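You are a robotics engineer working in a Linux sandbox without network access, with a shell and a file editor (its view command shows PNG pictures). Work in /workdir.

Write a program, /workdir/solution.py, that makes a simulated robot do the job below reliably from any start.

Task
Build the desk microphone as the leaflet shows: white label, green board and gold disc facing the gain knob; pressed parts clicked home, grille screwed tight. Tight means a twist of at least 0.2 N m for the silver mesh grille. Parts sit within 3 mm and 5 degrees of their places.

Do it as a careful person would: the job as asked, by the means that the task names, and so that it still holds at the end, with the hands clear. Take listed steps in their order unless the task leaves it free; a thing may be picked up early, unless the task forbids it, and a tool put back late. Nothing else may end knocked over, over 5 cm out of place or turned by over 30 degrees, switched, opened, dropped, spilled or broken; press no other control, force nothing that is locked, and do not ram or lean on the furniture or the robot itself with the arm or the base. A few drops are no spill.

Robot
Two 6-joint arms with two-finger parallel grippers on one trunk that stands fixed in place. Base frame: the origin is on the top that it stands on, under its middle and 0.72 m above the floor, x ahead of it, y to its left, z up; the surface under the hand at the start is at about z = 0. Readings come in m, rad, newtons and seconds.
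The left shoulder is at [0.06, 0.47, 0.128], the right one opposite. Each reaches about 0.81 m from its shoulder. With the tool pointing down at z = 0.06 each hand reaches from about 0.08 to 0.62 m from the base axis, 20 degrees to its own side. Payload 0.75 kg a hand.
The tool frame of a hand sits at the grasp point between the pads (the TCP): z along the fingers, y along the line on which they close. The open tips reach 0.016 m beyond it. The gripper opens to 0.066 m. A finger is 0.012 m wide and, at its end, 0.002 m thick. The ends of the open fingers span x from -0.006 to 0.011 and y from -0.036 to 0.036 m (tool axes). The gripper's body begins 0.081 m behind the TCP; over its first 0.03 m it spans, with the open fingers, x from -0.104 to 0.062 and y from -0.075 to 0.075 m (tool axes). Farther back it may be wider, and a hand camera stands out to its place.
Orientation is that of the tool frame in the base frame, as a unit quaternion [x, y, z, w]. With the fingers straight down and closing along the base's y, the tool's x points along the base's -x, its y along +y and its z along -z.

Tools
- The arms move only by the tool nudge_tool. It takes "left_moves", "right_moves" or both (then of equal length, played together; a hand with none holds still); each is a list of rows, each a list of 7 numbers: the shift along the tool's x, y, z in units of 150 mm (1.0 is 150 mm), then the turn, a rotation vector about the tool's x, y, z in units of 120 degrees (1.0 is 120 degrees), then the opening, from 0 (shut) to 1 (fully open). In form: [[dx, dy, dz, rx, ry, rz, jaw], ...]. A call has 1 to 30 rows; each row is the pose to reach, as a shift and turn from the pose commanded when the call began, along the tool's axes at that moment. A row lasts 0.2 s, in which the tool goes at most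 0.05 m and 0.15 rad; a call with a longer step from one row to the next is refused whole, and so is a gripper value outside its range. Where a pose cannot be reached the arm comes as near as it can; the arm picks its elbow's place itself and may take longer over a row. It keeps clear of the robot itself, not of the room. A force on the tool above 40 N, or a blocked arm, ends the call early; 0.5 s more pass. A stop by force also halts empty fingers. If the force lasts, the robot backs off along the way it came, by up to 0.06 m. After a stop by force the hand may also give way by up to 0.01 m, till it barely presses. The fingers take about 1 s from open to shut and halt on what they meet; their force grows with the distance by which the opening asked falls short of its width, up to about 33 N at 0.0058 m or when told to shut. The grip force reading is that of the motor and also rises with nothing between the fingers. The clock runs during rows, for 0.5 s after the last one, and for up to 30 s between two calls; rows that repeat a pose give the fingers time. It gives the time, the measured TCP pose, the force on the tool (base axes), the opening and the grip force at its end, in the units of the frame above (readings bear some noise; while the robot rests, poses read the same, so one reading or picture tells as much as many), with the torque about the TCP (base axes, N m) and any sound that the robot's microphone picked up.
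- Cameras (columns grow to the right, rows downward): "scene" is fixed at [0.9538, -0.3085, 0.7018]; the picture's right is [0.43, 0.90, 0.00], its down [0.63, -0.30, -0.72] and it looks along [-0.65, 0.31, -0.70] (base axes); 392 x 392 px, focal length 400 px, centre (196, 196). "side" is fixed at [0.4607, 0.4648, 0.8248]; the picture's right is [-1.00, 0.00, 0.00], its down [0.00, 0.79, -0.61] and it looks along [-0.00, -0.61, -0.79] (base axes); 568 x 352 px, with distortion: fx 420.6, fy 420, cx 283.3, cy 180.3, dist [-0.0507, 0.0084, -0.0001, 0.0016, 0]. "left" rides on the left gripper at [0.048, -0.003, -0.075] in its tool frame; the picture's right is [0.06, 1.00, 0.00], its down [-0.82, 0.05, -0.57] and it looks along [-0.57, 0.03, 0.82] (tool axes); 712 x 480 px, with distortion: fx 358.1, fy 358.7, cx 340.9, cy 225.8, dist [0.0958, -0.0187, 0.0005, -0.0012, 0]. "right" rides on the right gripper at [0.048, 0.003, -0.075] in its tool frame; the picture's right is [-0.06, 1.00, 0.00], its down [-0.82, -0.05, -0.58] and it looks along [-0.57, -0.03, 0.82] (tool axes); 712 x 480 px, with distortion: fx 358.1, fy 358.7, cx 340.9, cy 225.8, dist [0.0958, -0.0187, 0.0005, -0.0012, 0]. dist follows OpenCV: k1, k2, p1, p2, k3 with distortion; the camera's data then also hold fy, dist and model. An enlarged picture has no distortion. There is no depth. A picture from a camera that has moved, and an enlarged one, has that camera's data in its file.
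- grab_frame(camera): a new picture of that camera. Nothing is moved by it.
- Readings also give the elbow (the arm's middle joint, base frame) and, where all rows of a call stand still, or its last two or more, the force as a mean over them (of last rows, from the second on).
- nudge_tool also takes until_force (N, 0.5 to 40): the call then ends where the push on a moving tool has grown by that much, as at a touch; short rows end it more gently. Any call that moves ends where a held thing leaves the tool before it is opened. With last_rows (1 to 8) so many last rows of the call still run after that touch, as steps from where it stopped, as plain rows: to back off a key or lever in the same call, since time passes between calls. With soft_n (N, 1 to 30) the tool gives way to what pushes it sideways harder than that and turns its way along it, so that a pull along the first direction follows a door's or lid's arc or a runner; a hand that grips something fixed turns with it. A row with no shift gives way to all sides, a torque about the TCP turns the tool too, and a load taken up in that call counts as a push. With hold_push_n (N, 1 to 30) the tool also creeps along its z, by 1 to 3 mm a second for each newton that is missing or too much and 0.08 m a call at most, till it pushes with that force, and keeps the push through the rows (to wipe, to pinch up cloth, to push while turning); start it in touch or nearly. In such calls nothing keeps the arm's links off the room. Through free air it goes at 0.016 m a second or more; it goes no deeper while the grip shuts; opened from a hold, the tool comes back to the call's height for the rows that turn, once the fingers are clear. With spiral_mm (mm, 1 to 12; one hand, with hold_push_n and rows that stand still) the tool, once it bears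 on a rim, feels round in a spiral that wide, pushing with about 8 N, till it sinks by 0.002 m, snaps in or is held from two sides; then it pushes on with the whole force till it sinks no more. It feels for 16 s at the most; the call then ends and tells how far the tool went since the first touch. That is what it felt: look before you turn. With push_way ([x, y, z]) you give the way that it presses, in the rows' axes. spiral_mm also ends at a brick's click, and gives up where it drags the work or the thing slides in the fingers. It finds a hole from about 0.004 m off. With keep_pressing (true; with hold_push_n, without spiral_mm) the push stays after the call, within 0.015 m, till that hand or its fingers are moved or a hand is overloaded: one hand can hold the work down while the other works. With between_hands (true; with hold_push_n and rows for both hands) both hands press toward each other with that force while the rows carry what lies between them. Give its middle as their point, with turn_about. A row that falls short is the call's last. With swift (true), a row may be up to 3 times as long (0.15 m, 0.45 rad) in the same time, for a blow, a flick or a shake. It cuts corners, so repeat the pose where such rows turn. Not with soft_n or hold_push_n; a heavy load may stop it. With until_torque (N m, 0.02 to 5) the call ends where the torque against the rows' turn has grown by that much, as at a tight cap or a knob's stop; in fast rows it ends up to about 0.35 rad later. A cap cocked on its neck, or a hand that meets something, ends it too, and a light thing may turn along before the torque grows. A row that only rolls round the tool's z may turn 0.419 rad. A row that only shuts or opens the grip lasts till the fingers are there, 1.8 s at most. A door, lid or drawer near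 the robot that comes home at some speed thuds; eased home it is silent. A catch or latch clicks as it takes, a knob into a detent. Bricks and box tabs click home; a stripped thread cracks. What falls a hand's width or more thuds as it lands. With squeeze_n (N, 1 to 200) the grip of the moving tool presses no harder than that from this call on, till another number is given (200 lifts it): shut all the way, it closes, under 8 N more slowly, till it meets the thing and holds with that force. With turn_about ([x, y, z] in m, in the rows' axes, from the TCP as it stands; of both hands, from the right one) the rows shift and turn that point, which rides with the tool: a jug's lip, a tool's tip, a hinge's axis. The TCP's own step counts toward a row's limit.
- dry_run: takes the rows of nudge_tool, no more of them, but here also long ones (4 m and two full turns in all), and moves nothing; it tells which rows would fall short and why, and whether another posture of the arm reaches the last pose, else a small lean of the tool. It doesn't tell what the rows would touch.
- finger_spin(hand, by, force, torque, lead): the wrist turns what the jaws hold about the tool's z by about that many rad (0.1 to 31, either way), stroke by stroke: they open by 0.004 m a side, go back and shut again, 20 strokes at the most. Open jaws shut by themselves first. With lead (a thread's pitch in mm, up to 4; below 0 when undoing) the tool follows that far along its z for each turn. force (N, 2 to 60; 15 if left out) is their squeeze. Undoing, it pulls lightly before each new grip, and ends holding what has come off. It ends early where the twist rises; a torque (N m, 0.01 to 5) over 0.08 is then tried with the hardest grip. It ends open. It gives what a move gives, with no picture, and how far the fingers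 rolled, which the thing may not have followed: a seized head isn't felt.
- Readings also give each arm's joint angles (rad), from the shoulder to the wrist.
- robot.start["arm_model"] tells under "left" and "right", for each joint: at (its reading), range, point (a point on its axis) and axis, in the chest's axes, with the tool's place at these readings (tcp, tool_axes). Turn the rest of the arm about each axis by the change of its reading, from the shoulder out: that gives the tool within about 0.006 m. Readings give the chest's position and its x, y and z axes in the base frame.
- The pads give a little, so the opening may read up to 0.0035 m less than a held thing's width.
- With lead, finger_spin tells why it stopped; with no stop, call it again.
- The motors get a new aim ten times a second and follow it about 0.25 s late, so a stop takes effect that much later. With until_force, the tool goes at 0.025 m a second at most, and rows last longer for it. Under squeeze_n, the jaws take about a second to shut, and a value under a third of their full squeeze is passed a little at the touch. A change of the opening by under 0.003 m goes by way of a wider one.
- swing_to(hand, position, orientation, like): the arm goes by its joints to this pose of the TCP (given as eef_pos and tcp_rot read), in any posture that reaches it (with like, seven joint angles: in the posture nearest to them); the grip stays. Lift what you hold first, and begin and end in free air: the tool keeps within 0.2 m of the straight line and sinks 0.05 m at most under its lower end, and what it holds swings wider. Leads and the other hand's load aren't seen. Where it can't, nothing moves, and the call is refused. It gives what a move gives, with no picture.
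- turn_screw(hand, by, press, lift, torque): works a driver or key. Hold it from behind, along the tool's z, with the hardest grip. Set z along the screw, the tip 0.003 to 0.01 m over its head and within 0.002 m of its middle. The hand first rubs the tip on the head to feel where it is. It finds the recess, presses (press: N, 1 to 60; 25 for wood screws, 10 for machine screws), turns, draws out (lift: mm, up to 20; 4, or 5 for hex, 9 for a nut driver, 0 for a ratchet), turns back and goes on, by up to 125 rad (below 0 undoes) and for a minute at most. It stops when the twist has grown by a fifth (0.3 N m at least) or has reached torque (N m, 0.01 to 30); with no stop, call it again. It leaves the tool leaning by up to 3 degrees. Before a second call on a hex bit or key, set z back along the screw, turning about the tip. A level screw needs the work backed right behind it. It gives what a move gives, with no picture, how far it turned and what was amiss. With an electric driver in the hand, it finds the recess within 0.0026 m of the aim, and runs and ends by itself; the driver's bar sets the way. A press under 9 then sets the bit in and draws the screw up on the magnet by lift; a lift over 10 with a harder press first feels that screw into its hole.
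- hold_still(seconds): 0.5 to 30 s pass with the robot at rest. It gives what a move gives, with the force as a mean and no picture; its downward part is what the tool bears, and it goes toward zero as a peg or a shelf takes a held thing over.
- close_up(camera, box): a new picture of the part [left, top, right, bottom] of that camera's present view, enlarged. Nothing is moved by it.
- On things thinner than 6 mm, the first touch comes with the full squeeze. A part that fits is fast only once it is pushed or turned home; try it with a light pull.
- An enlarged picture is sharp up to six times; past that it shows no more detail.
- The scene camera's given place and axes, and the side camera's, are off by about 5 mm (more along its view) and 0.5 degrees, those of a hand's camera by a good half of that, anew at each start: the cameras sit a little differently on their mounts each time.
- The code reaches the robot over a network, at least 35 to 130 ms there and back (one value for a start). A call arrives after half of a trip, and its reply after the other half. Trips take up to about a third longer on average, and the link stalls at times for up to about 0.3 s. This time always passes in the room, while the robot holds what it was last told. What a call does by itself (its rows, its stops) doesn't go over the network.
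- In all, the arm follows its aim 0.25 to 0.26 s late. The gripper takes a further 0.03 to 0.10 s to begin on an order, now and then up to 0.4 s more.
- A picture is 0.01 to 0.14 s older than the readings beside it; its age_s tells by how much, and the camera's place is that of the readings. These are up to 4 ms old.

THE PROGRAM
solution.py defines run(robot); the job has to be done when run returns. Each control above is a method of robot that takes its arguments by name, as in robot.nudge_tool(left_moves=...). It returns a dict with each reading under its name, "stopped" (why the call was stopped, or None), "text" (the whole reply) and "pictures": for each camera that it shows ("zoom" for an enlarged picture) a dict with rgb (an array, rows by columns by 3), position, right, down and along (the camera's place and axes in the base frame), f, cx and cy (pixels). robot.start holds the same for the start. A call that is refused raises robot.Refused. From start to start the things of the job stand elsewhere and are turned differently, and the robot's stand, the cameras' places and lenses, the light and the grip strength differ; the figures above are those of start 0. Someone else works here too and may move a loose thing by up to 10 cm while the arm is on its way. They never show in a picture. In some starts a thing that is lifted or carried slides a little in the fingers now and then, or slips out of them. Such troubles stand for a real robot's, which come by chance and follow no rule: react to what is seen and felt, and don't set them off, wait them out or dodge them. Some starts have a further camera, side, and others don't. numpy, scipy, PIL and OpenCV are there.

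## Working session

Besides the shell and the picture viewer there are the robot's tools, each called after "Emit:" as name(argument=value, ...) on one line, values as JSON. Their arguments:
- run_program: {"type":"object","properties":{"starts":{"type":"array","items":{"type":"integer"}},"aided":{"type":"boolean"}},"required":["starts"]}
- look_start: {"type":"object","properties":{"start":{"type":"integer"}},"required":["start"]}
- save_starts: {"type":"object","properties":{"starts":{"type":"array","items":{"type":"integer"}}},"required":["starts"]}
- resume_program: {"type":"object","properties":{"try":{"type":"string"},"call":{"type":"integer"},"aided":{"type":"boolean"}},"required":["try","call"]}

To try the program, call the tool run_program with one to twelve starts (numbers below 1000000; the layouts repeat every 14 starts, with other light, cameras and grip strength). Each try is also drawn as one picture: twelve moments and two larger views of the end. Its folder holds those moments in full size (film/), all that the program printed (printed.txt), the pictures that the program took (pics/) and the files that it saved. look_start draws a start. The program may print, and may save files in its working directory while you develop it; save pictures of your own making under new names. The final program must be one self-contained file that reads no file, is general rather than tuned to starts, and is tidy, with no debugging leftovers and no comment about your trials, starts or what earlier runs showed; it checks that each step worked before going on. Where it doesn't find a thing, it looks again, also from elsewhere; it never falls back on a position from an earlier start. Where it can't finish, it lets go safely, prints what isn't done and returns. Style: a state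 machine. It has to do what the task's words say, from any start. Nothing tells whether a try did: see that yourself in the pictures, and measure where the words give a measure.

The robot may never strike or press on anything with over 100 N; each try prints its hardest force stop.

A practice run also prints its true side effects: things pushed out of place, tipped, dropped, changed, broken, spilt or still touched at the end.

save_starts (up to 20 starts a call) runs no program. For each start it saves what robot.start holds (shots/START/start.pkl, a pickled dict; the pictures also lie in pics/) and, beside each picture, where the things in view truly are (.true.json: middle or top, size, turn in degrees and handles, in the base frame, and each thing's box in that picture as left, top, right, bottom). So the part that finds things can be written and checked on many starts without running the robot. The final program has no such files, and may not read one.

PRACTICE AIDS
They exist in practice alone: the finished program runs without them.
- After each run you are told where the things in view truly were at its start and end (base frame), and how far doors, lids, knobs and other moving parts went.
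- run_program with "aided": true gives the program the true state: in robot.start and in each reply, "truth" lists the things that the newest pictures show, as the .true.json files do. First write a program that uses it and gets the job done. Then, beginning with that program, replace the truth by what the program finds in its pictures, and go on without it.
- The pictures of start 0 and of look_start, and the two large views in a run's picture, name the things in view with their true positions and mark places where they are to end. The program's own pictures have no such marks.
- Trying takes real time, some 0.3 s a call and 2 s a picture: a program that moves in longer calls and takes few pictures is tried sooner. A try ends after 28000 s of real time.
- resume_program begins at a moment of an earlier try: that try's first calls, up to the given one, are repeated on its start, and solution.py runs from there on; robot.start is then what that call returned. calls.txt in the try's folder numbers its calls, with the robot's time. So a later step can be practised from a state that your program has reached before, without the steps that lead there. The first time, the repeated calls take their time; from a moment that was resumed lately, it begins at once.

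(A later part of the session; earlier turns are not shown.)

```bash
cd /workdir && cat vision.py parts.py
```

```text
import re
from typing import NamedTuple

import cv2
import numpy as np
from scipy.ndimage import distance_transform_edt, maximum_filter, uniform_filter1d
from scipy.spatial import ConvexHull
from scipy.spatial.transform import Rotation

MM = 0.001
DEG = np.pi / 180
UP = np.array([0.0, 0.0, 1.0])


# ---------------------------------------------------------------- rigid poses

def pose(position=(0, 0, 0), rotation=None):
    T = np.eye(4)
    T[:3, 3] = position
    if rotation is not None:
        T[:3, :3] = rotation
    return T


def turn(vector):
    return Rotation.from_rotvec(vector).as_matrix()


def turn_vector(R):
    return Rotation.from_matrix(R).as_rotvec()


def upright(position, yaw=0.0):
    return pose(position, turn(UP * yaw))


def inverse(T):
    return pose(-T[:3, :3].T @ T[:3, 3], T[:3, :3].T)


def carry(T, points):
    return np.asarray(points) @ T[:3, :3].T + T[:3, 3]


def nudged(T, step):
    """T shifted by step[:3] and turned about its own origin by step[3:], both in base axes."""
    return pose(T[:3, 3] + step[:3], turn(step[3:]) @ T[:3, :3])


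def step_between(A, B):
    """The step for which nudged(A, step) is B."""
    return np.r_[B[:3, 3] - A[:3, 3], turn_vector(B[:3, :3] @ A[:3, :3].T)]


def unit(v):
    return v / np.maximum(np.linalg.norm(v, axis=-1, keepdims=True), 1e-12)


def wrap(angle):
    return (angle + np.pi) % (2 * np.pi) - np.pi


def yaw_of(T):
    return np.arctan2(T[1, 0] - T[0, 1], T[0, 0] + T[1, 1])


def heading_of(vector):
    return np.arctan2(vector[1], vector[0])


def level(heading):
    return np.array([np.cos(heading), np.sin(heading), 0])


def lean_of(T):
    return np.arccos(np.clip(T[2, 2], -1, 1))


def doubt(shift, tilt, lever=(0, 0, 0)):
    """Covariance of a step: standard shifts, and standard turns about a pivot `lever` behind the origin."""
    A = np.eye(6)
    A[:3, 3:] = np.cross(np.eye(3), lever).T
    return A @ np.diag(np.r_[np.ones(3) * shift, np.ones(3) * tilt] ** 2) @ A.T


# ---------------------------------------------------------------- solids

class Lathe:
    """A surface of revolution. The (radius, height) profile, in mm, has the material on its left."""

    def __init__(self, colour, profile, place=None, smooth=False, arc=np.pi):
        self.colour, self.smooth, self.arc = colour, smooth, arc
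        self.place = np.eye(4) if place is None else place
        self.profile = np.array(profile, float) * MM
        run = unit(np.diff(self.profile, axis=0))
        self.normals = np.c_[run[:, 1], -run[:, 0]]

    def cast(self, eye, rays):
        """How far along each ray the surface is first met."""
        o, d = carry(inverse(self.place), eye), rays @ self.place[:3, :3]
        first = np.full(len(d), np.inf)
        with np.errstate(all="ignore"):
            for (r0, z0), (r1, z1) in zip(self.profile[:-1], self.profile[1:]):
                if abs(z1 - z0) < 1e-7:
                    t = (z0 - o[2]) / d[:, 2]
                    r = np.hypot(o[0] + t * d[:, 0], o[1] + t * d[:, 1])
                    first = np.where((t > 0) & (t < first) & ((r - r0) * (r - r1) <= 0), t, first)
                    continue
                slope = (r1 - r0) / (z1 - z0)
                r, dr = r0 + slope * (o[2] - z0), slope * d[:, 2]
                a = d[:, 0] ** 2 + d[:, 1] ** 2 - dr ** 2
                b = o[0] * d[:, 0] + o[1] * d[:, 1] - r * dr
                root = np.sqrt(b * b - a * (o[0] ** 2 + o[1] ** 2 - r * r))
                for t in ((-b - root) / a, (-b + root) / a):
                    z = o[2] + t * d[:, 2]
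                    met = (t > 0) & (t < first) & ((z - z0) * (z - z1) <= 0)
                    if self.arc < np.pi:
                        met &= abs(np.arctan2(o[0] + t * d[:, 0], -o[1] - t * d[:, 1])) < self.arc
                    first = np.where(met, t, first)
        return first

    def edges(self, eye, spacing):
        """Rows of point, tangent, outward direction and weight along the rims and outlines."""
        o, rows = carry(inverse(self.place), eye), []
        closed = np.allclose(self.profile[0], self.profile[-1])
        last = len(self.normals) - 1

        def add(angle, r, z, tangent, normal, weight):
            out = np.c_[np.sin(angle), -np.cos(angle), 0 * angle]
            if tangent is None:
                along = np.cross(UP, out)
            else:
                along = out * tangent[0] + UP * tangent[1]
            rows.append(np.c_[out * np.c_[r] + UP * np.c_[z], along, out * normal[0] + UP * normal[1], weight + 0 * angle])

        for i, (r, z) in enumerate(self.profile[:-1] if closed else self.profile):
            if r < 1e-6:
                continue
            sides = self.normals[[i - 1 if i or closed else 0, min(i, last)]]
            count = int(2 * self.arc * r / spacing) + 6
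            angle = ((np.arange(count) + 0.5) / count * 2 - 1) * self.arc
            reach = o[0] * np.sin(angle) - o[1] * np.cos(angle) - r
            faces = sum((n[0] * reach + n[1] * (o[2] - z) > 0).astype(int) for n in sides)
            add(angle, r, z, None, unit(sides.sum(0)), np.array([0, 1, 0 if self.smooth else 0.6])[faces])
        for p, q, n in zip(self.profile[:-1], self.profile[1:], self.normals):
            if n[0] < 1e-3:
                continue
            count = int(np.linalg.norm(q - p) / spacing + 0.5)
            r, z = (p + np.c_[(np.arange(count) + 0.5) / max(count, 1)] * (q - p)).T
            cosine = (n[0] * p[0] + n[1] * (p[1] - o[2])) / (n[0] * max(np.hypot(o[0], o[1]), 1e-9))
            for side in (-1, 1):
                if self.arc < np.pi:
                    add(np.full(count, side * self.arc), r, z, unit(q - p), n, 1.0)
                else:
                    angle = np.arctan2(o[0], -o[1]) + side * np.arccos(np.clip(cosine, -1, 1))
                    add(np.full(count, angle), r, z, unit(q - p), n, float(abs(cosine) < 1))
        return moved_edges(self.place, np.concatenate(rows))

    def corners(self):
        angle = np.arange(12) * np.pi / 6
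        return carry(self.place, [(r * np.sin(a), r * np.cos(a), z) for r, z in self.profile for a in angle])


class Block:
    """A convex solid with flat faces, given by its corners in mm."""

    def __init__(self, colour, corners):
        self.colour = colour
        self.points = np.array(corners, float) * MM
        hull = ConvexHull(self.points)
        self.planes = np.unique(hull.equations.round(7), axis=0)
        self.creases = []
        for i, (face, beside) in enumerate(zip(hull.simplices, hull.neighbors)):
            for k, j in enumerate(beside):
                if i < j and hull.equations[i, :3] @ hull.equations[j, :3] < 0.995:
                    self.creases.append((*sorted(np.delete(face, k)), hull.equations[i], hull.equations[j]))
        self.creases.sort(key=lambda crease: crease[:2])

    def cast(self, eye, rays):
        gap, rate = self.planes @ np.r_[eye, 1], rays @ self.planes[:, :3].T
        t = -gap / np.where(abs(rate) < 1e-12, 1e-12, rate)
        enter = np.where(rate <= -1e-12, t, 0).max(1)
        leave = np.where(rate > -1e-12, t, np.inf).min(1)
        return np.where(enter < leave, enter, np.inf)

    def edges(self, eye, spacing):
        rows = []
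        for i, j, a, b in self.creases:
            p, q = self.points[i], self.points[j]
            count = int(np.linalg.norm(q - p) / spacing + 0.5)
            faces = int(a @ np.r_[eye, 1] > 0) + int(b @ np.r_[eye, 1] > 0)
            rest = np.r_[unit(q - p), unit(a[:3] + b[:3]), (0, 1, 0.6)[faces]]
            rows.append(np.c_[p + np.c_[(np.arange(count) + 0.5) / max(count, 1)] * (q - p), np.tile(rest, (count, 1))])
        return np.concatenate(rows)

    def corners(self):
        return self.points


def moved_edges(T, rows):
    R = T[:3, :3]
    return np.c_[carry(T, rows[:, :3]), rows[:, 3:6] @ R.T, rows[:, 6:9] @ R.T, rows[:, 9]]


def box(colour, xs, ys, zs):
    return Block(colour, [(x, y, z) for x in xs for y in ys for z in zs])


def peg(colour, half, foot, top, chamfer):
    levels = ((half, foot), (half, top - chamfer), (half - chamfer, top))
    return Block(colour, [(x * h, y * h, z) for h, z in levels for x in (-1, 1) for y in (-1, 1)])


def rod(colour, radius, foot, top, place=None):
    return Lathe(colour, [(0, foot), (radius, foot), (radius, top), (0, top)], place)


def sleeve(colour, inner, outer, foot, top):
    return Lathe(colour, [(inner, foot), (outer, foot), (outer, top), (inner, top), (inner, foot)])


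def placed(solids, T):
    """A body: a list of (solid, pose) pairs."""
    return [(solid, T) for solid in solids]


def shifted(body, T):
    return [(solid, T @ at) for solid, at in body]


def cast(body, eye, rays):
    """For each ray, how far it goes before it meets the body, and the number of the solid that it meets."""
    if not body:
        return np.full(len(rays), np.inf), np.zeros(len(rays), int)
    each = np.array([solid.cast(carry(inverse(at), eye), rays @ at[:3, :3]) for solid, at in body])
    return each.min(0), each.argmin(0)


def corners(body):
    return np.concatenate([carry(at, solid.corners()) for solid, at in body])


# ---------------------------------------------------------------- pictures

class Picture:
    """An undistorted picture with its camera; `screen` is whatever may hide things in it."""

    def __init__(self, rgb, camera, f, centre, screen=()):
        self.rgb, self.camera, self.f, self.centre = rgb, camera, f, np.array(centre, float)
        self.eye, self.screen = camera[:3, 3], list(screen)
        self.size = np.array(rgb.shape[1::-1])
        self.smooth = cv2.GaussianBlur(rgb.astype(np.float32), (0, 0), 0.8)
        self.slopes = [cv2.Sobel(self.smooth, cv2.CV_32F, *order, scale=1 / 8) for order in ((1, 0), (0, 1))]

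    def reduced(self, factor):
        size = np.maximum((self.size / factor).round().astype(int), 8)
        scale = size[0] / self.size[0]
        rgb = cv2.warpAffine(cv2.GaussianBlur(self.rgb, (0, 0), 0.4 * factor),
                             np.array([[scale, 0, 0], [0, scale, 0]]), tuple(int(v) for v in size))
        return Picture(rgb, self.camera, self.f * scale, self.centre * scale, self.screen)

    def project(self, points):
        local = carry(inverse(self.camera), points)
        return self.centre + self.f * local[..., :2] / np.maximum(local[..., 2:], 1e-3)

    def rays(self, pixels):
        return np.c_[(pixels - self.centre) / self.f, np.ones(len(pixels))] @ self.camera[:3, :3].T

    def holds(self, pixels, border=3):
        return ((pixels > border) & (pixels < self.size - 1 - border)).all(-1)

    def pixel_rates(self, points, origin):
        """How the pixels of points change with a step of their body about its origin."""
        local = carry(inverse(self.camera), points)
        axes = self.camera[:3, :3].T
        rate = self.f / local[:, 2, None, None] * (axes[:2] - local[:, :2, None] / local[:, 2, None, None] * axes[2])
        return np.concatenate([rate, np.cross((points - origin)[:, None], rate)], 2)


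def sample(image, pixels):
    return cv2.remap(image, pixels.astype(np.float32), None, cv2.INTER_LINEAR, borderMode=cv2.BORDER_CONSTANT)


class Outline:
    """The edges that a body at pose T shows in a picture, as points with normals."""

    def __init__(self, picture, body, T, spacing=5.0, border=3):
        self.picture = picture
        body = shifted(body, T)
        distance = np.linalg.norm(corners(body) - picture.eye, axis=1).mean()
        rows = np.concatenate([moved_edges(at, solid.edges(carry(inverse(at), picture.eye), spacing * distance / picture.f))
                               for solid, at in body])
        shown = (rows[:, 9] > 0) & picture.holds(picture.project(rows[:, :3]), border)
        probe = rows[shown, :3] + 0.2 * MM * rows[shown, 6:9]
        shown[shown] = cast(body + picture.screen, picture.eye, probe - picture.eye)[0] > 1
        self.shown, rows = shown, rows[shown]
        self.points, self.pixels = rows[:, :3], picture.project(rows[:, :3])
        self.rates = picture.pixel_rates(self.points, T[:3, 3])
        along = np.einsum("nij,nj->ni", self.rates[:, :, :3], rows[:, 3:6])
        self.weights = rows[:, 9] * np.minimum(np.linalg.norm(along, axis=1) * distance / picture.f + 0.2, 1)
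        self.tangents = unit(along)
        self.normals = self.tangents[:, ::-1] * (-1, 1)
        self.jacobian = np.einsum("ni,nij->nj", self.normals, self.rates)

    def candidates(self, reach, keep=6):
        """Offsets and strengths (0 to 1) of the picture's edges along each normal."""
        offsets = np.arange(-reach - 1, reach + 1.1, 0.5)
        line = self.pixels[:, None] + offsets[:, None] * self.normals[:, None]
        gx, gy = (sum(sample(slope, line + k * self.tangents[:, None]) for k in (-1.5, 0, 1.5)) / 3
                  for slope in self.picture.slopes)
        across, along = (np.sqrt(((gx * v[:, 0, None, None] + gy * v[:, 1, None, None]) ** 2).mean(2))
                         for v in (self.normals, self.tangents))
        contrast = np.maximum(across - 1.5 * along - 0.4 * uniform_filter1d(across, 21, axis=1) - 0.3, 0)
        before, here, after = across[:, :-2], across[:, 1:-1], across[:, 2:]
        strength = np.where((here > before) & (here >= after), (contrast / (contrast + 3.0))[:, 1:-1], 0)
        places = offsets[1:-1] + 0.25 * (before - after) / np.minimum(before - 2 * here + after, -1e-6)
        best = np.argsort(-strength, axis=1)[:, :keep]
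        strength = np.take_along_axis(strength, best, 1)
        return np.where(strength > 0, np.take_along_axis(places, best, 1), 1e3), strength


class Fit:
    """A fitted pose with its covariance, the share of the model's edges that were found, and their number."""

    def __init__(self, T, cov, support=0.0, count=0):
        self.T, self.cov, self.support, self.count = T, cov, support, count


def refine(pictures, body, T, prior, cov, scatter=None, rounds=3):
    """Pulls the body's edges onto the pictures' edges, from T and from starts scattered about it."""
    stiffness, rng = np.linalg.inv(cov), np.random.default_rng(0)
    fit = Fit(T, cov)
    for _ in range(rounds):
        outlines = [o for o in (Outline(p, body, fit.T) for p in pictures) if len(o.points)]
        if sum(len(o.points) for o in outlines) < 12:
            return Fit(T, cov)
        J = np.concatenate([o.jacobian for o in outlines])
        weights = np.concatenate([o.weights for o in outlines])
        spread = 0.5 if scatter is None else np.percentile(np.sqrt(np.einsum("ni,ij,nj->n", J, scatter, J)), 80)
        places, strengths = map(np.concatenate, zip(*(o.candidates(int(min(3 * spread + 3, 30))) for o in outlines)))
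        off, trust = step_between(prior, fit.T), min(1.0, 120 / weights.sum())

        def match(steps, width):
            miss = places - (steps @ J.T)[:, :, None]
            pull = strengths * np.exp(-0.5 * (miss / width) ** 2)
            best = pull.argmax(2)[:, :, None]
            return np.take_along_axis(pull, best, 2)[:, :, 0] * weights, np.take_along_axis(miss, best, 2)[:, :, 0]

        def merit(steps, width):
            return match(steps, width)[0].sum(1) * trust - 0.5 * np.einsum("ki,ij,kj->k", steps + off, stiffness, steps + off)

        steps = np.zeros((1, 6))
        widths = [1.5, 1.0, 0.8]
        if scatter is not None:
            width = max(1.5, spread / 2)
            steps = np.r_[steps, rng.multivariate_normal(np.zeros(6), scatter, 400, method="eigh")]
            steps = steps[np.argsort(-merit(steps, width))[:16]]
            widths = list(np.geomspace(width, 0.8, 8))
        for width in widths:
            pull, miss = match(steps, width)
            pull *= trust / width ** 2
            H = np.einsum("kn,ni,nj->kij", pull, J, J, optimize=True) + stiffness
            steps = steps + np.linalg.solve(H, ((pull * miss) @ J - (steps + off) @ stiffness)[:, :, None])[:, :, 0]
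        best = merit(steps, 1.0).argmax()
        support = match(steps[best:best + 1], 1.0)[0].sum() / weights.sum()
        fit = Fit(nudged(fit.T, steps[best]), np.linalg.inv(H[best]), support, len(J))
        scatter = None
    return fit


def best_shifts(picture, outline, reach, count):
    """The shifts in the picture at which the outline finds most edges of its own direction."""
    gx, gy = picture.slopes
    maps, pad = [], reach + 40
    for angle in np.arange(8) * np.pi / 8:
        c, s = np.float32(np.cos(angle)), np.float32(np.sin(angle))
        contrast = np.maximum(np.sqrt(((c * gx + s * gy) ** 2).mean(2)) - np.sqrt(((c * gy - s * gx) ** 2).mean(2)), 0)
        strength = cv2.GaussianBlur(cv2.dilate(contrast / (contrast + 5), np.ones((3, 3))), (0, 0), 0.8)
        maps.append(np.pad(strength - 0.5 * cv2.blur(strength, (15, 15)), pad, constant_values=0.05))
    bins = np.round(np.arctan2(outline.normals[:, 1], outline.normals[:, 0]) * 8 / np.pi).astype(int) % 8
    score = np.zeros((2 * reach + 1, 2 * reach + 1))
    for (u, v), k, weight in zip(outline.pixels.round().astype(int) + pad, bins, outline.weights):
        score += weight * maps[k][v - reach:v + reach + 1, u - reach:u + reach + 1]
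    rows, columns = np.nonzero(score == maximum_filter(score, 7))
    order = np.argsort(-score[rows, columns])[:count]
    return np.c_[columns[order], rows[order]] - reach


def locate(picture, body, T, cov, tries=4):
    """Finds the body in the picture, given a guess T of covariance cov."""
    outline = Outline(picture, body, T)
    if len(outline.points) < 12:
        return Fit(T, cov)
    rate = outline.rates.mean(0)
    common = rate @ cov @ rate.T
    spread = np.sqrt(np.linalg.eigvalsh(common)[-1])
    if spread < 3:
        return refine([picture], body, T, T, cov, cov)
    extent = np.ptp(outline.pixels, axis=0).max()
    factor = np.clip(min(spread / 5, extent / 70), 1, 4)
    small = picture.reduced(factor) if factor > 1.2 else picture
    factor = picture.f / small.f
    gain = cov @ rate.T @ np.linalg.inv(common + np.eye(2) * (1.5 * factor) ** 2)
    rest = cov - gain @ rate @ cov
    shifts = best_shifts(small, Outline(small, body, T, 3.0, -10), int(min(3.5 * spread / factor + 2, 150)), tries)
    fits = [refine([small], body, nudged(T, gain @ shift * factor), T, cov, rest, 2) for shift in shifts]
    stiffness = np.linalg.inv(cov)

    def worth(fit):
        off = step_between(T, fit.T)
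        return fit.support * min(1.0, 0.5 + fit.count / max(f.count + 1 for f in fits)) - 0.002 * off @ stiffness @ off

    best = max(fits, key=worth)
    return refine([picture], body, best.T, T, cov, 4 * best.cov)
from vision import *


# ---------------------------------------------------------------- the kit

BOARD_TOP = 7 * MM
SHAFT = pose((0, -40 * MM, 0))
DISC = pose((0, 0, 25.3 * MM), turn((np.pi / 2, 0, 0)))


class Part:
    """A part of the kit, with its frame at the middle of its foot. A keyed part's last solid marks its front, toward -y."""

    def __init__(self, title, solids, seat, keyed=False):
        self.title, self.keyed = title, keyed
        self.body = placed(solids, np.eye(4))
        self.seat = pose(np.array(seat) * MM)
        points = corners(self.body)
        self.radius, self.height = np.hypot(points[:, 0], points[:, 1]).max(), points[:, 2].max()


KIT = {
    "stand": Part("desk stand", [
        Lathe("black", [(0, 0), (64.6, 0), (66, 1.4), (66, 10.7), (65.3, 11.8), (35, 17), (0, 17)], smooth=True),
        rod("black", 9, 17, 50.1), peg("silver", 4.95, 50.1, 60, 1.2), rod("black", 2.9, 17, 24.6, SHAFT),
        Lathe("silver", [(2.9, 24.7), (0, 24.7)], SHAFT)], (0, 0, 0), keyed=True),
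    "knob": Part("gain knob", [
        Lathe("orange", [(0, 0), (8.8, 0), (8.8, 12.3), (8.1, 13.7), (0, 13.7)], smooth=True),
        Lathe("silver", [(6.8, 14), (0, 14)])], (0, -40, 18)),
    "mount": Part("shock mount", [
        sleeve("black", 25.44, 29, 11.9, 31.8), rod("black", 15.65, 0, 19.6), peg("silver", 4.95, 19.6, 29.5, 1.1),
        Lathe("white", [(29.1, 15.5), (29.1, 27.6)], arc=30.5 * DEG)], (0, 0, 50), keyed=True),
    "chassis": Part("chassis", [
        rod("black", 23, 0, 22), Lathe("silver", [(20.2, 22), (20.2, 23), (18.55, 27), (0, 27)]),
        box("silver", (-17, 17), (-4, 4), (27, 78)), Lathe("silver", [(0, 78), (20.07, 78), (20.07, 86), (18.55, 90), (0, 90)]),
        peg("silver", 5, 90, 98, 1.3), box("green", (-14.2, 14.2), (-4.3, -3), (28, 77.5))], (0, 0, 70), keyed=True),
    "tube": Part("body tube", [sleeve("blue", 21.35, 23.05, 0, 50)], (0, 0, 92)),
    "ring": Part("trim ring", [sleeve("gold", 21.3, 24, 0, 10)], (0, 0, 142)),
    "capsule": Part("capsule", [
        box("white", (-9, 9), (-9, 9), (0, 10.1)), rod("black", 15, -5, 5, DISC),
        Lathe("gold", [(13.85, 5.45), (0, 5.45)], DISC)], (0, 0, 160), keyed=True),
    "grille": Part("mesh grille", [
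        Lathe("mesh", [(0, 0), (23.5, 0), (23.5, 49.9)]), Lathe("silver", [(23.5, 49.9), (21.15, 56.2), (0, 56.2)])], (0, 0, 152.3)),
    "foam": Part("foam windscreen", [
        Lathe("red", [(0, 0), (28, 0), (29, 3), (29, 40), (27, 47), (21, 53), (11, 56), (0, 57)], smooth=True)], (0, 0, 162)),
}
```

```bash
cd /workdir && cat search.py dev.py mont.py solution.py; sed -n 1,57p shapes_dev.py | cut -c1-200
```

```text
from parts import *


# ---------------------------------------------------------------- finding things

# Mean and spread of brightness, redness and blueness, as logarithms of ratios to the board's wood.
COLOURS = {
    "wood": ((-0.08, 0, 0), (0.22, 0.04, 0.07)), "black": ((-1.1, -0.11, 0.22), (0.33, 0.08, 0.14)),
    "silver": ((-0.1, -0.12, 0.22), (0.35, 0.06, 0.08)), "orange": ((-0.3, 0.35, -0.25), (0.3, 0.12, 0.22)),
    "green": ((-0.9, -0.55, 0), (0.35, 0.2, 0.25)), "blue": ((-0.6, -0.45, 0.68), (0.4, 0.2, 0.17)),
    "gold": ((-0.45, 0.14, -0.48), (0.35, 0.08, 0.22)), "red": ((-0.6, 0.85, 0.18), (0.35, 0.15, 0.14))}
HUES = {name: i for i, name in enumerate([*COLOURS, "mesh"])}
HUES["white"] = HUES["silver"]
BOARD_HALF = np.array([0.3, 0.15])
BOARD = placed([box("wood", (-300, 300), (-150, 150), (-7, 0))], np.eye(4))


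def grid(xs, ys):
    return np.stack(np.meshgrid(xs, ys), -1).reshape(-1, 2)


def on_board(board, margin, spacing):
    """Evenly spaced points in the board's plane, up to `margin` beyond its edges."""
    flat = grid(*(np.arange(-half - margin, half + margin + 1e-6, spacing) for half in BOARD_HALF))
    return carry(board, np.c_[flat, np.zeros(len(flat))])


def find_board(picture):
    """The board is the rectangle of its size that is warmer in colour than what lies around it."""
    cell, xs, ys = 0.01, np.arange(-0.2, 1.0, 0.01), np.arange(-0.7, 0.7, 0.01)
    places = np.c_[grid(xs, ys), np.full(len(xs) * len(ys), BOARD_TOP)]
    pixels = picture.project(places).reshape(len(ys), len(xs), 2)
    rgb = sample(picture.smooth, pixels) + 8
    warmth = np.log(rgb[..., 0] / rgb[..., 2])
    valid = (picture.holds(pixels) & (rgb[..., 1] > 75) & (warmth < 0.9) & (warmth > -0.2)).astype(np.float32)
    offsets, best = grid(*[np.arange(-37, 38) * cell] * 2), (-np.inf, None)
    for yaw in np.arange(0, np.pi, 3 * DEG):
        beyond = (abs(offsets @ turn(UP * yaw)[:2, :2]) - BOARD_HALF).max(1).reshape(75, 75)
        means = []
        for zone, least in ((beyond < 0, 0.6), ((beyond > 0) & (beyond < 0.035), 0.3)):
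            total, share = (cv2.filter2D(image, -1, zone / zone.sum(), borderType=cv2.BORDER_CONSTANT) for image in (warmth * valid, valid))
            means.append(total / np.maximum(share, least) if least > 0.5 else (total + 0.01) / (share + 0.02))
        contrast = (means[0] - means[1]).ravel()
        best = max(best, (contrast.max(), upright(places[contrast.argmax()], yaw)), key=lambda pair: pair[0])
    fit = locate(picture, BOARD, best[1], doubt([8 * MM, 8 * MM, 0.1 * MM], [1e-3, 1e-3, 2 * DEG]))
    return upright([*fit.T[:2, 3], BOARD_TOP], yaw_of(fit.T)) if best[0] > 0.1 and fit.support > 0.2 else None


def wood_colour(picture, board):
    """The board's colour in this picture, or None if too little of it shows."""
    points = on_board(board, -0.03, 0.01)
    pixels = picture.project(points)
    shown = picture.holds(pixels) & (cast(picture.screen, picture.eye, points - picture.eye)[0] > 1)
    if shown.sum() < 100:
        return None
    rgb = sample(picture.smooth, pixels[None, shown])[0] + 8
    warmth = np.log(rgb[:, 0] / rgb[:, 2])
    plain = (warmth > 0.2) & (warmth < 0.9) & (rgb[:, 1] > 75)
    return np.median(rgb[plain], axis=0) if plain.sum() > 60 else None


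def hue_maps(picture, wood):
    """For each of HUES, how likely each pixel is to show it."""
    logs = np.log((picture.smooth + 8) / np.float32(wood))
    features = np.stack([logs.mean(2), logs[..., 0] - logs[..., 1], logs[..., 2] - logs[..., 1]], -1)
    odds = np.array([(1 + (((features - np.float32(mean)) / np.float32(spread)) ** 2).sum(2) / 6) ** -4.5 for mean, spread in COLOURS.values()])
    maps = odds / (odds.sum(0) + 0.002)
    return np.r_[maps, [maps[HUES["silver"]] + maps[HUES["black"]]]]


def silhouette(picture, body, T, size=48, span=1.3):
    """A square of pixels around the body, how far their rays go to meet it, and the number of the solid met (-1 for none)."""
    body = shifted(body, T)
    shown = picture.project(corners(body))
    middle, half = (shown.min(0) + shown.max(0)) / 2, span / 2 * np.ptp(shown, axis=0).max()
    pixels = middle + grid(*[np.linspace(-half, half, size)] * 2)
    depth, solid = cast(body, picture.eye, picture.rays(pixels))
    return pixels, depth, np.where(np.isfinite(depth), solid, -1)


class Pattern:
    """Coloured points on a body's visible side, and points just around it that should differ from their neighbours."""

    def __init__(self, picture, body, T, count=80):
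        pixels, depth, solid = silhouette(picture, body, T)
        inside = solid >= 0
        away, nearest = distance_transform_edt(~inside.reshape(48, 48), return_indices=True)
        nearest = (nearest[0] * 48 + nearest[1]).ravel()
        around = (away.ravel() > 1.5) & (away.ravel() < 4.5)
        hues = np.array([HUES[s.colour] for s, _ in body])[solid[nearest]]
        share = np.bincount(hues[inside], minlength=len(HUES))[hues] + 1.0
        rng = np.random.default_rng(0)
        chosen = np.concatenate([rng.choice(len(pixels), count, p=odds / odds.sum()) for odds in (inside / np.sqrt(share) + 1e-12, around + 1e-12)])
        self.offsets = picture.eye + picture.rays(pixels[chosen]) * np.minimum(depth[nearest][chosen, None], 9) - T[:3, 3]
        self.hues, inside = hues[chosen], inside[chosen]
        self.zones = np.array([inside & (self.hues == hue) for hue in np.unique(self.hues[inside])] + [~inside], np.float32).T

    def match(self, picture, maps, places):
        """How well the picture's colours agree, from 0 to 1, with the body at each of the places."""
        pixels = picture.project(places[:, None] + self.offsets)
        shown = picture.holds(pixels, 0)
        u, v = np.where(shown[..., None], pixels.round(), 0).astype(int).transpose(2, 0, 1)
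        likeness = (maps[self.hues, v, u] * shown) @ self.zones / np.maximum(shown @ self.zones, 1)
        inner = np.exp(np.log(likeness[:, :-1] + 0.01) @ self.zones[:, :-1].sum(0) / max(self.zones[:, :-1].sum(), 1))
        return inner * (1 - likeness[:, -1]) * np.clip(shown.mean(1) * 2 - 0.6, 0, 1)


def likely_places(picture, maps, body, rest, places, count=3):
    """The best matching of the places for a body that rests in the pose `rest`, as (match, pose) pairs."""
    places = places[picture.holds(picture.project(places + UP * 0.02), 0)]
    blocks, scores = np.floor(places[:, :2] / 0.12), np.zeros(len(places))
    for block in np.unique(blocks, axis=0):
        here = (blocks == block).all(1)
        scores[here] = Pattern(picture, body, pose(places[here].mean(0)) @ rest).match(picture, maps, places[here] + rest[:3, 3])
    found = []
    while len(found) < count and len(places) and scores.max() > 0.06:
        best = scores.argmax()
        found.append((scores[best], pose(places[best]) @ rest))
        scores[np.linalg.norm(places - places[best], axis=1) < 0.02] = 0
    return found


def colour_match(picture, maps, body, T):
    return Pattern(picture, body, T, 200).match(picture, maps, T[None, :3, 3])[0]


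def blank(picture, maps, body):
    """Wipes from the colour maps what the body covers."""
    mask = np.zeros(maps.shape[1:], np.uint8)
    for piece in body:
        outline = np.clip(picture.project(corners([piece])), -3000, 3000).round().astype(np.int32)
        cv2.fillConvexPoly(mask, cv2.convexHull(outline), 1)
    maps[:, mask > 0] = 0


def front_evidence(picture, maps, body, T):
    """Whether the body's front mark shows where it should (above 0), or is missing there (below 0)."""
    pixels, depth, _ = silhouette(picture, body[-1:], T, 30, 2.2)
    seen = (cast(shifted(body[:-1], T) + picture.screen, picture.eye, picture.rays(pixels))[0] > depth) & picture.holds(pixels)
    if not seen.any():
        return 0.0
    likeness = sample(maps[HUES[body[-1][0].colour]], pixels[None])[0]
    inner, outer = likeness[seen].mean(), likeness[np.isinf(depth)].mean()
    return min(seen.mean() * 20, 1) * (inner * max(1 - 3 * outer, 0) - 0.15)


def facing(picture, maps, body, T, trust):
    """The turn of the body that the picture bears out best; that of T has a head start of `trust`."""
    cov, options = doubt(0.5 * MM, [0.3 * DEG, 0.3 * DEG, 4 * DEG]), []
    for step in range(24):
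        turned = T @ upright((0, 0, 0), step * 15 * DEG)
        fit = refine([picture], body, turned, turned, cov, cov, 1)
        evidence = front_evidence(picture, maps, body, fit.T)
        options.append((fit.support + max(2 * evidence, 0.3 * evidence) + 0.2 * (step % 6 == 0) + trust * (step == 0), step, fit.T))
    facing.options = options
    return max(options)[2]
import numpy as np, pickle
from scipy.spatial.transform import Rotation as Rot
def frame(az, tilt):
    """tool frame: fingers lean by tilt toward azimuth az, camera on the low side"""
    d=np.array([np.cos(az),np.sin(az),0]); up=np.array([0,0,1.])
    z=d*np.sin(tilt)-up*np.cos(tilt); x=-d*np.cos(tilt)-up*np.sin(tilt)
    return np.stack([x,np.cross(z,x),z],1)
class Dev:
    def __init__(s, robot):
        s.robot=robot; s.r=robot.start; s.jaw={'left':1.,'right':1.}; s.log=[]; s.n=0; s.truth=robot.start.get('truth')
    def call(s,name,**k):
        r=getattr(s.robot,name)(**k); s.n+=1
        if 'left_eef_pos' in r: s.r=r
        if r.get('truth'): s.truth=r['truth']
        s.log.append(dict(n=s.n,name=name,args=k,state={a:b for a,b in s.r.items() if a!='pictures'},text=r['text'],truth=r.get('truth'),
            pics={c:{a:b for a,b in p.items() if a!='rgb'} for c,p in r['pictures'].items()}))
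        return r
    def save(s): pickle.dump(s.log,open('log.pkl','wb'))
    def pose(s,h): return np.array(s.r[h+'_eef_pos']),Rot.from_quat(s.r[h+'_tcp_rot']).as_matrix()
    def rel(s,h,dp,dr=(0,0,0),jaw=None,step=0.04,hold=0,**k):
        p,R=s.pose(h)
        if jaw is not None: s.jaw[h]=jaw
        dp=R.T@np.array(dp,float); dr=R.T@np.array(dr,float)
        n=int(max(1,np.ceil(np.linalg.norm(dp)/step),np.ceil(np.linalg.norm(dr)/0.14)))
        rows=[[*(dp*i/n/0.15),*(dr*i/n/np.radians(120)),s.jaw[h]] for i in range(1,n+1)]
        rows+=[rows[-1]]*hold
        return s.call('nudge_tool',**{h+'_moves':[[float(v) for v in r] for r in rows]},**k)
    def go(s,h,p,R=None,it=1,**k):
        for i in range(it):
            p0,R0=s.pose(h)
            r=s.rel(h,np.array(p)-p0,(0,0,0) if R is None else Rot.from_matrix(R@R0.T).as_rotvec(),**k)
        return r
    def show(s,h,tag=''):
        r=s.r; print(s.n,tag,r['time_s'],r[h+'_eef_pos'],r[h+'_tcp_rot'],'F',r[h+'_ft_force'],'M',r[h+'_moment'],'w',r[h+'_grip_width'],r[h+'_grasp_force'],'q',[v for i,v in enumerate(r[h+'_joint angles']) if i!=2],r['stopped'])

SH={'left':np.array([0.06,0.47,0.128]),'right':np.array([0.06,-0.47,0.128])}
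def truthd(t): return {x['name']:x for x in t}
NAMES=dict(stand='microphone desk stand',tube='blue body tube',ring='gold trim ring',foam='red foam windscreen',knob='orange gain knob',mount='black shock mount',chassis='microphone chassis',capsule='gold microphone capsule',grille='silver mesh grille',board='microphone kit board')
def handpts():
    P=[]
    for z in np.linspace(0.016,-0.081,8):
        k=(0.016-z)/0.097
        for sy in(-1,1):
            for x in(-0.006-0.02*k,0.011+0.015*k):
                for y in(0.033,0.036+0.04*k): P.append((x,sy*y,z))
    for z in(-0.081,-0.111):
        for x in np.linspace(-0.104,0.062,8):
            for y in np.linspace(-0.075,0.075,7): P.append((x,y,z))
    for z in (-0.14,-0.17,-0.2):
        for x in(-0.04,0.04):
            for y in(-0.04,0,0.04): P.append((x,y,z))
    return np.array(P)
HP=handpts()
def clearance(p,R,T):
    P=HP@R.T+p; c=P[:,2].min()-0.007
    for k,n in NAMES.items():
        if k=='board' or n not in T: continue
        t=T[n]; r=np.hypot(*(P[:,:2]-t['centre'][:2]).T)-t['size'][0]/2; h=P[:,2]-t['foot_top_z'][1]
        c=min(c,np.maximum(r,h).min())
    b=T[NAMES['board']]; a=np.radians(b['yaw']); y=(P[:,:2]-b['centre'][:2])@[-np.sin(a),np.cos(a)]
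    c=min(c,np.maximum((0.19-y)*0.87+P[:,2]*0.5,P[:,2]-0.265).min())
    c=min(c,np.hypot(P[:,0],P[:,1]).min()-0.07)
    return c
def project(c,P):
    d=np.atleast_2d(P)-c['position']; x=d@c['right']/(d@c['along']); y=d@c['down']/(d@c['along'])
    if 'dist' in c:
        k1,k2,p1,p2,k3=c['dist']; r=x*x+y*y; s=1+k1*r+k2*r*r
        x,y=x*s+2*p1*x*y+p2*(r+2*x*x),y*s+p1*(r+2*y*y)+2*p2*x*y
    return np.stack([c['f']*x+c['cx'],c.get('fy',c['f'])*y+c['cy']],1)
def travel(d,h,p,R,zs=0.2):
    p0,R0=d.pose(h)
    if p0[2]<zs-0.01: d.go(h,[p0[0],p0[1],zs],R0)
    d.go(h,[p[0],p[1],max(zs,p[2])],R)
    d.go(h,p,R); d.go(h,p,R)
import sys, glob
from PIL import Image, ImageDraw
def mont(fs, cols, out='pics/m.png', scale=1.0, label=True):
    ims=[Image.open(f).convert('RGB') for f in fs]
    w=int(max(i.width for i in ims)*scale); h=int(max(i.height for i in ims)*scale)
    W=Image.new('RGB',(w*cols,h*((len(ims)+cols-1)//cols)))
    for i,im in enumerate(ims):
        im=im.resize((int(im.width*scale),int(im.height*scale)),Image.LANCZOS)
        if label: ImageDraw.Draw(im).text((3,3),fs[i].split('/')[-1],fill=(255,0,255))
        W.paste(im,(w*(i%cols),h*(i//cols)))
    W.save(out)
if __name__=='__main__':
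    mont(sys.argv[3:], int(sys.argv[1]), scale=float(sys.argv[2]))
import sys; sys.path.insert(0,'/workdir')
import devrun
def run(robot): devrun.run(robot)
from vision import *
FACE=lambda z: pose((0,0,z*MM),turn((np.pi/2,0,0)))   # local z -> -y (front)
D0=dict(
 stand=dict(R=66,h=12,c=1.0,rp=9,hp=50,pw=5,H=60,pc=1,sy=40,sr=3,sh=21),
 knob=dict(R=8.8,hs=12.8,rt=8,ht=13.7,rc=6.8,H=14),
 mount=dict(R=29,ri=25.5,z0=12,H=32,rh=16,hh=18,pw=5,ph=28,pc=1,l0=15,l1=29,la=32),
 chassis=dict(R=23,hc=26,rs=20,hs=31,fx=17,fy=4,f0=80,rf=20,f1=90.5,rt=19,f2=92,pw=5,H=98,pc=1),
 tube=dict(R=23.5,ri=21,H=50),
 ring=dict(R=24.5,ri=21.5,H=10),
 capsule=dict(bw=9,bh=10,R=15,t=5,zc=25,rg=13,tg=5.5),
 grille=dict(R=23.5,m0=11,m1=50,rt=20.5,H=57,c0=51),
 foam=dict(R=29,h1=45,r2=26,h2=52.5,r3=18,H=57),
)
class A:
    def __init__(s,d): s.__dict__.update(d)
def build(k,d):
    d=A(d)
    if k=='stand': S=[Lathe('black',[(0,0),(d.R,0),(d.R,d.h-d.c),(d.R-d.c,d.h),(0,d.h)],smooth=True),rod('black',d.rp,d.h,d.hp),peg('silver',d.pw,d.hp,d.H,d.pc),rod('silver',d.sr,d.h,d.sh,pose((0,-d.s
    if k=='knob': S=[Lathe('orange',[(0,0),(d.R,0),(d.R,d.hs),(d.rt,d.ht),(0,d.ht)],smooth=True),Lathe('silver',[(d.rc,d.H),(0,d.H)])]
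    if k=='mount': S=[sleeve('black',d.ri,d.R,d.z0,d.H),rod('black',d.rh,0,d.hh),peg('silver',d.pw,d.hh,d.ph,d.pc),Lathe('white',[(d.R+.1,d.l0),(d.R+.1,d.l1)],arc=d.la*DEG)]
    if k=='chassis': S=[rod('black',d.R,0,d.hc),rod('silver',d.rs,d.hc,d.hs),box('silver',(-d.fx,d.fx),(-d.fy,d.fy),(d.hs,d.f0)),Lathe('silver',[(0,d.f0),(d.rf,d.f0),(d.rf,d.f1),(d.rt,d.f2),(0,d.f2)])
    if k=='tube': S=[sleeve('blue',d.ri,d.R,0,d.H)]
    if k=='ring': S=[sleeve('gold',d.ri,d.R,0,d.H)]
    if k=='capsule': S=[box('white',(-d.bw,d.bw),(-d.bw,d.bw),(0,d.bh)),rod('black',d.R,-d.t,d.t,FACE(d.zc)),Lathe('gold',[(d.rg,d.tg),(0,d.tg)],FACE(d.zc))]
    if k=='grille': S=[Lathe('silver',[(0,0),(d.R,0),(d.R,d.c0),(d.rt,d.H),(0,d.H)])]
    if k=='foam': S=[Lathe('red',[(0,0),(d.R,0),(d.R,d.h1),(d.r2,d.h2),(d.r3,d.H),(0,d.H)],smooth=True)]
    if k=='board': S=[box('wood',(-300,300),(-150,150),(-7,0))]
    return placed(S,np.eye(4))
LAY=dict(stand=(0,.04),tube=(-.235,-.04),ring=(.14,-.04),foam=(.235,-.04),knob=(-.13,-.04),mount=(-.14,.06),chassis=(-.235,.06),capsule=(.14,.06),grille=(.235,.06),board=(0,0))
def fingers(w,grow=1.5):
    out=[]
    for s in(-1,1):
        h=w/MM/2
        out.append(Block('black',[(x,s*y,z) for xs,ys,z in (((-6-grow,11+grow),(h-grow,h+3+grow),16+grow),((-25,25),(h-grow,h+55),-81)) for x in xs for y in ys]))
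    return out
def tool_of(st,h): return pose(st[h+'_eef_pos'],Rotation.from_quat(st[h+'_tcp_rot']).as_matrix())
def topic(c,rgb,screen=()):
    u,_,v=np.linalg.svd(np.c_[c['right'],c['down'],c['along']]); cam=pose(c['position'],u@v)
    if 'dist' in c:
        K=np.array([[c['f'],0,c['cx']-.5],[0,c['fy'],c['cy']-.5],[0,0,1]]); K2=K.copy(); K2[1,1]=c['f']
        rgb=cv2.undistort(rgb,K,np.array(c['dist']),None,K2)
    return Picture(rgb,cam,c['f'],(c['cx']-.5,c['cy']-.5),screen)
def draw(pic,items,scale=1):
    im=cv2.resize(pic.rgb,None,fx=scale,fy=scale,interpolation=cv2.INTER_CUBIC)
    for body,T,col in items:
        o=Outline(pic,body,T,3.0/scale)
        for u in ((o.pixels+.5)*scale-.5).round().astype(int): im[u[1],u[0]]=col; im[u[1],min(u[0]+1,im.shape[1]-1)]=col
    return im
def sheet(ims,cols,out='/workdir/pics/m.png',scale=1,texts=None):
    h=max(i.shape[0] for i in ims); w=max(i.shape[1] for i in ims)
    W=np.zeros((h*((len(ims)+cols-1)//cols),w*cols,3),np.uint8)
    for i,im in enumerate(ims):
        im=np.ascontiguousarray(im)
        if texts: cv2.putText(im,texts[i],(4,16),0,0.55,(255,0,255),2)
        W[h*(i//cols):h*(i//cols)+im.shape[0],w*(i%cols):w*(i%cols)+im.shape[1]]=im
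    if scale!=1: W=cv2.resize(W,None,fx=scale,fy=scale,interpolation=cv2.INTER_AREA)
    cv2.imwrite(out,W[:,:,::-1])
```

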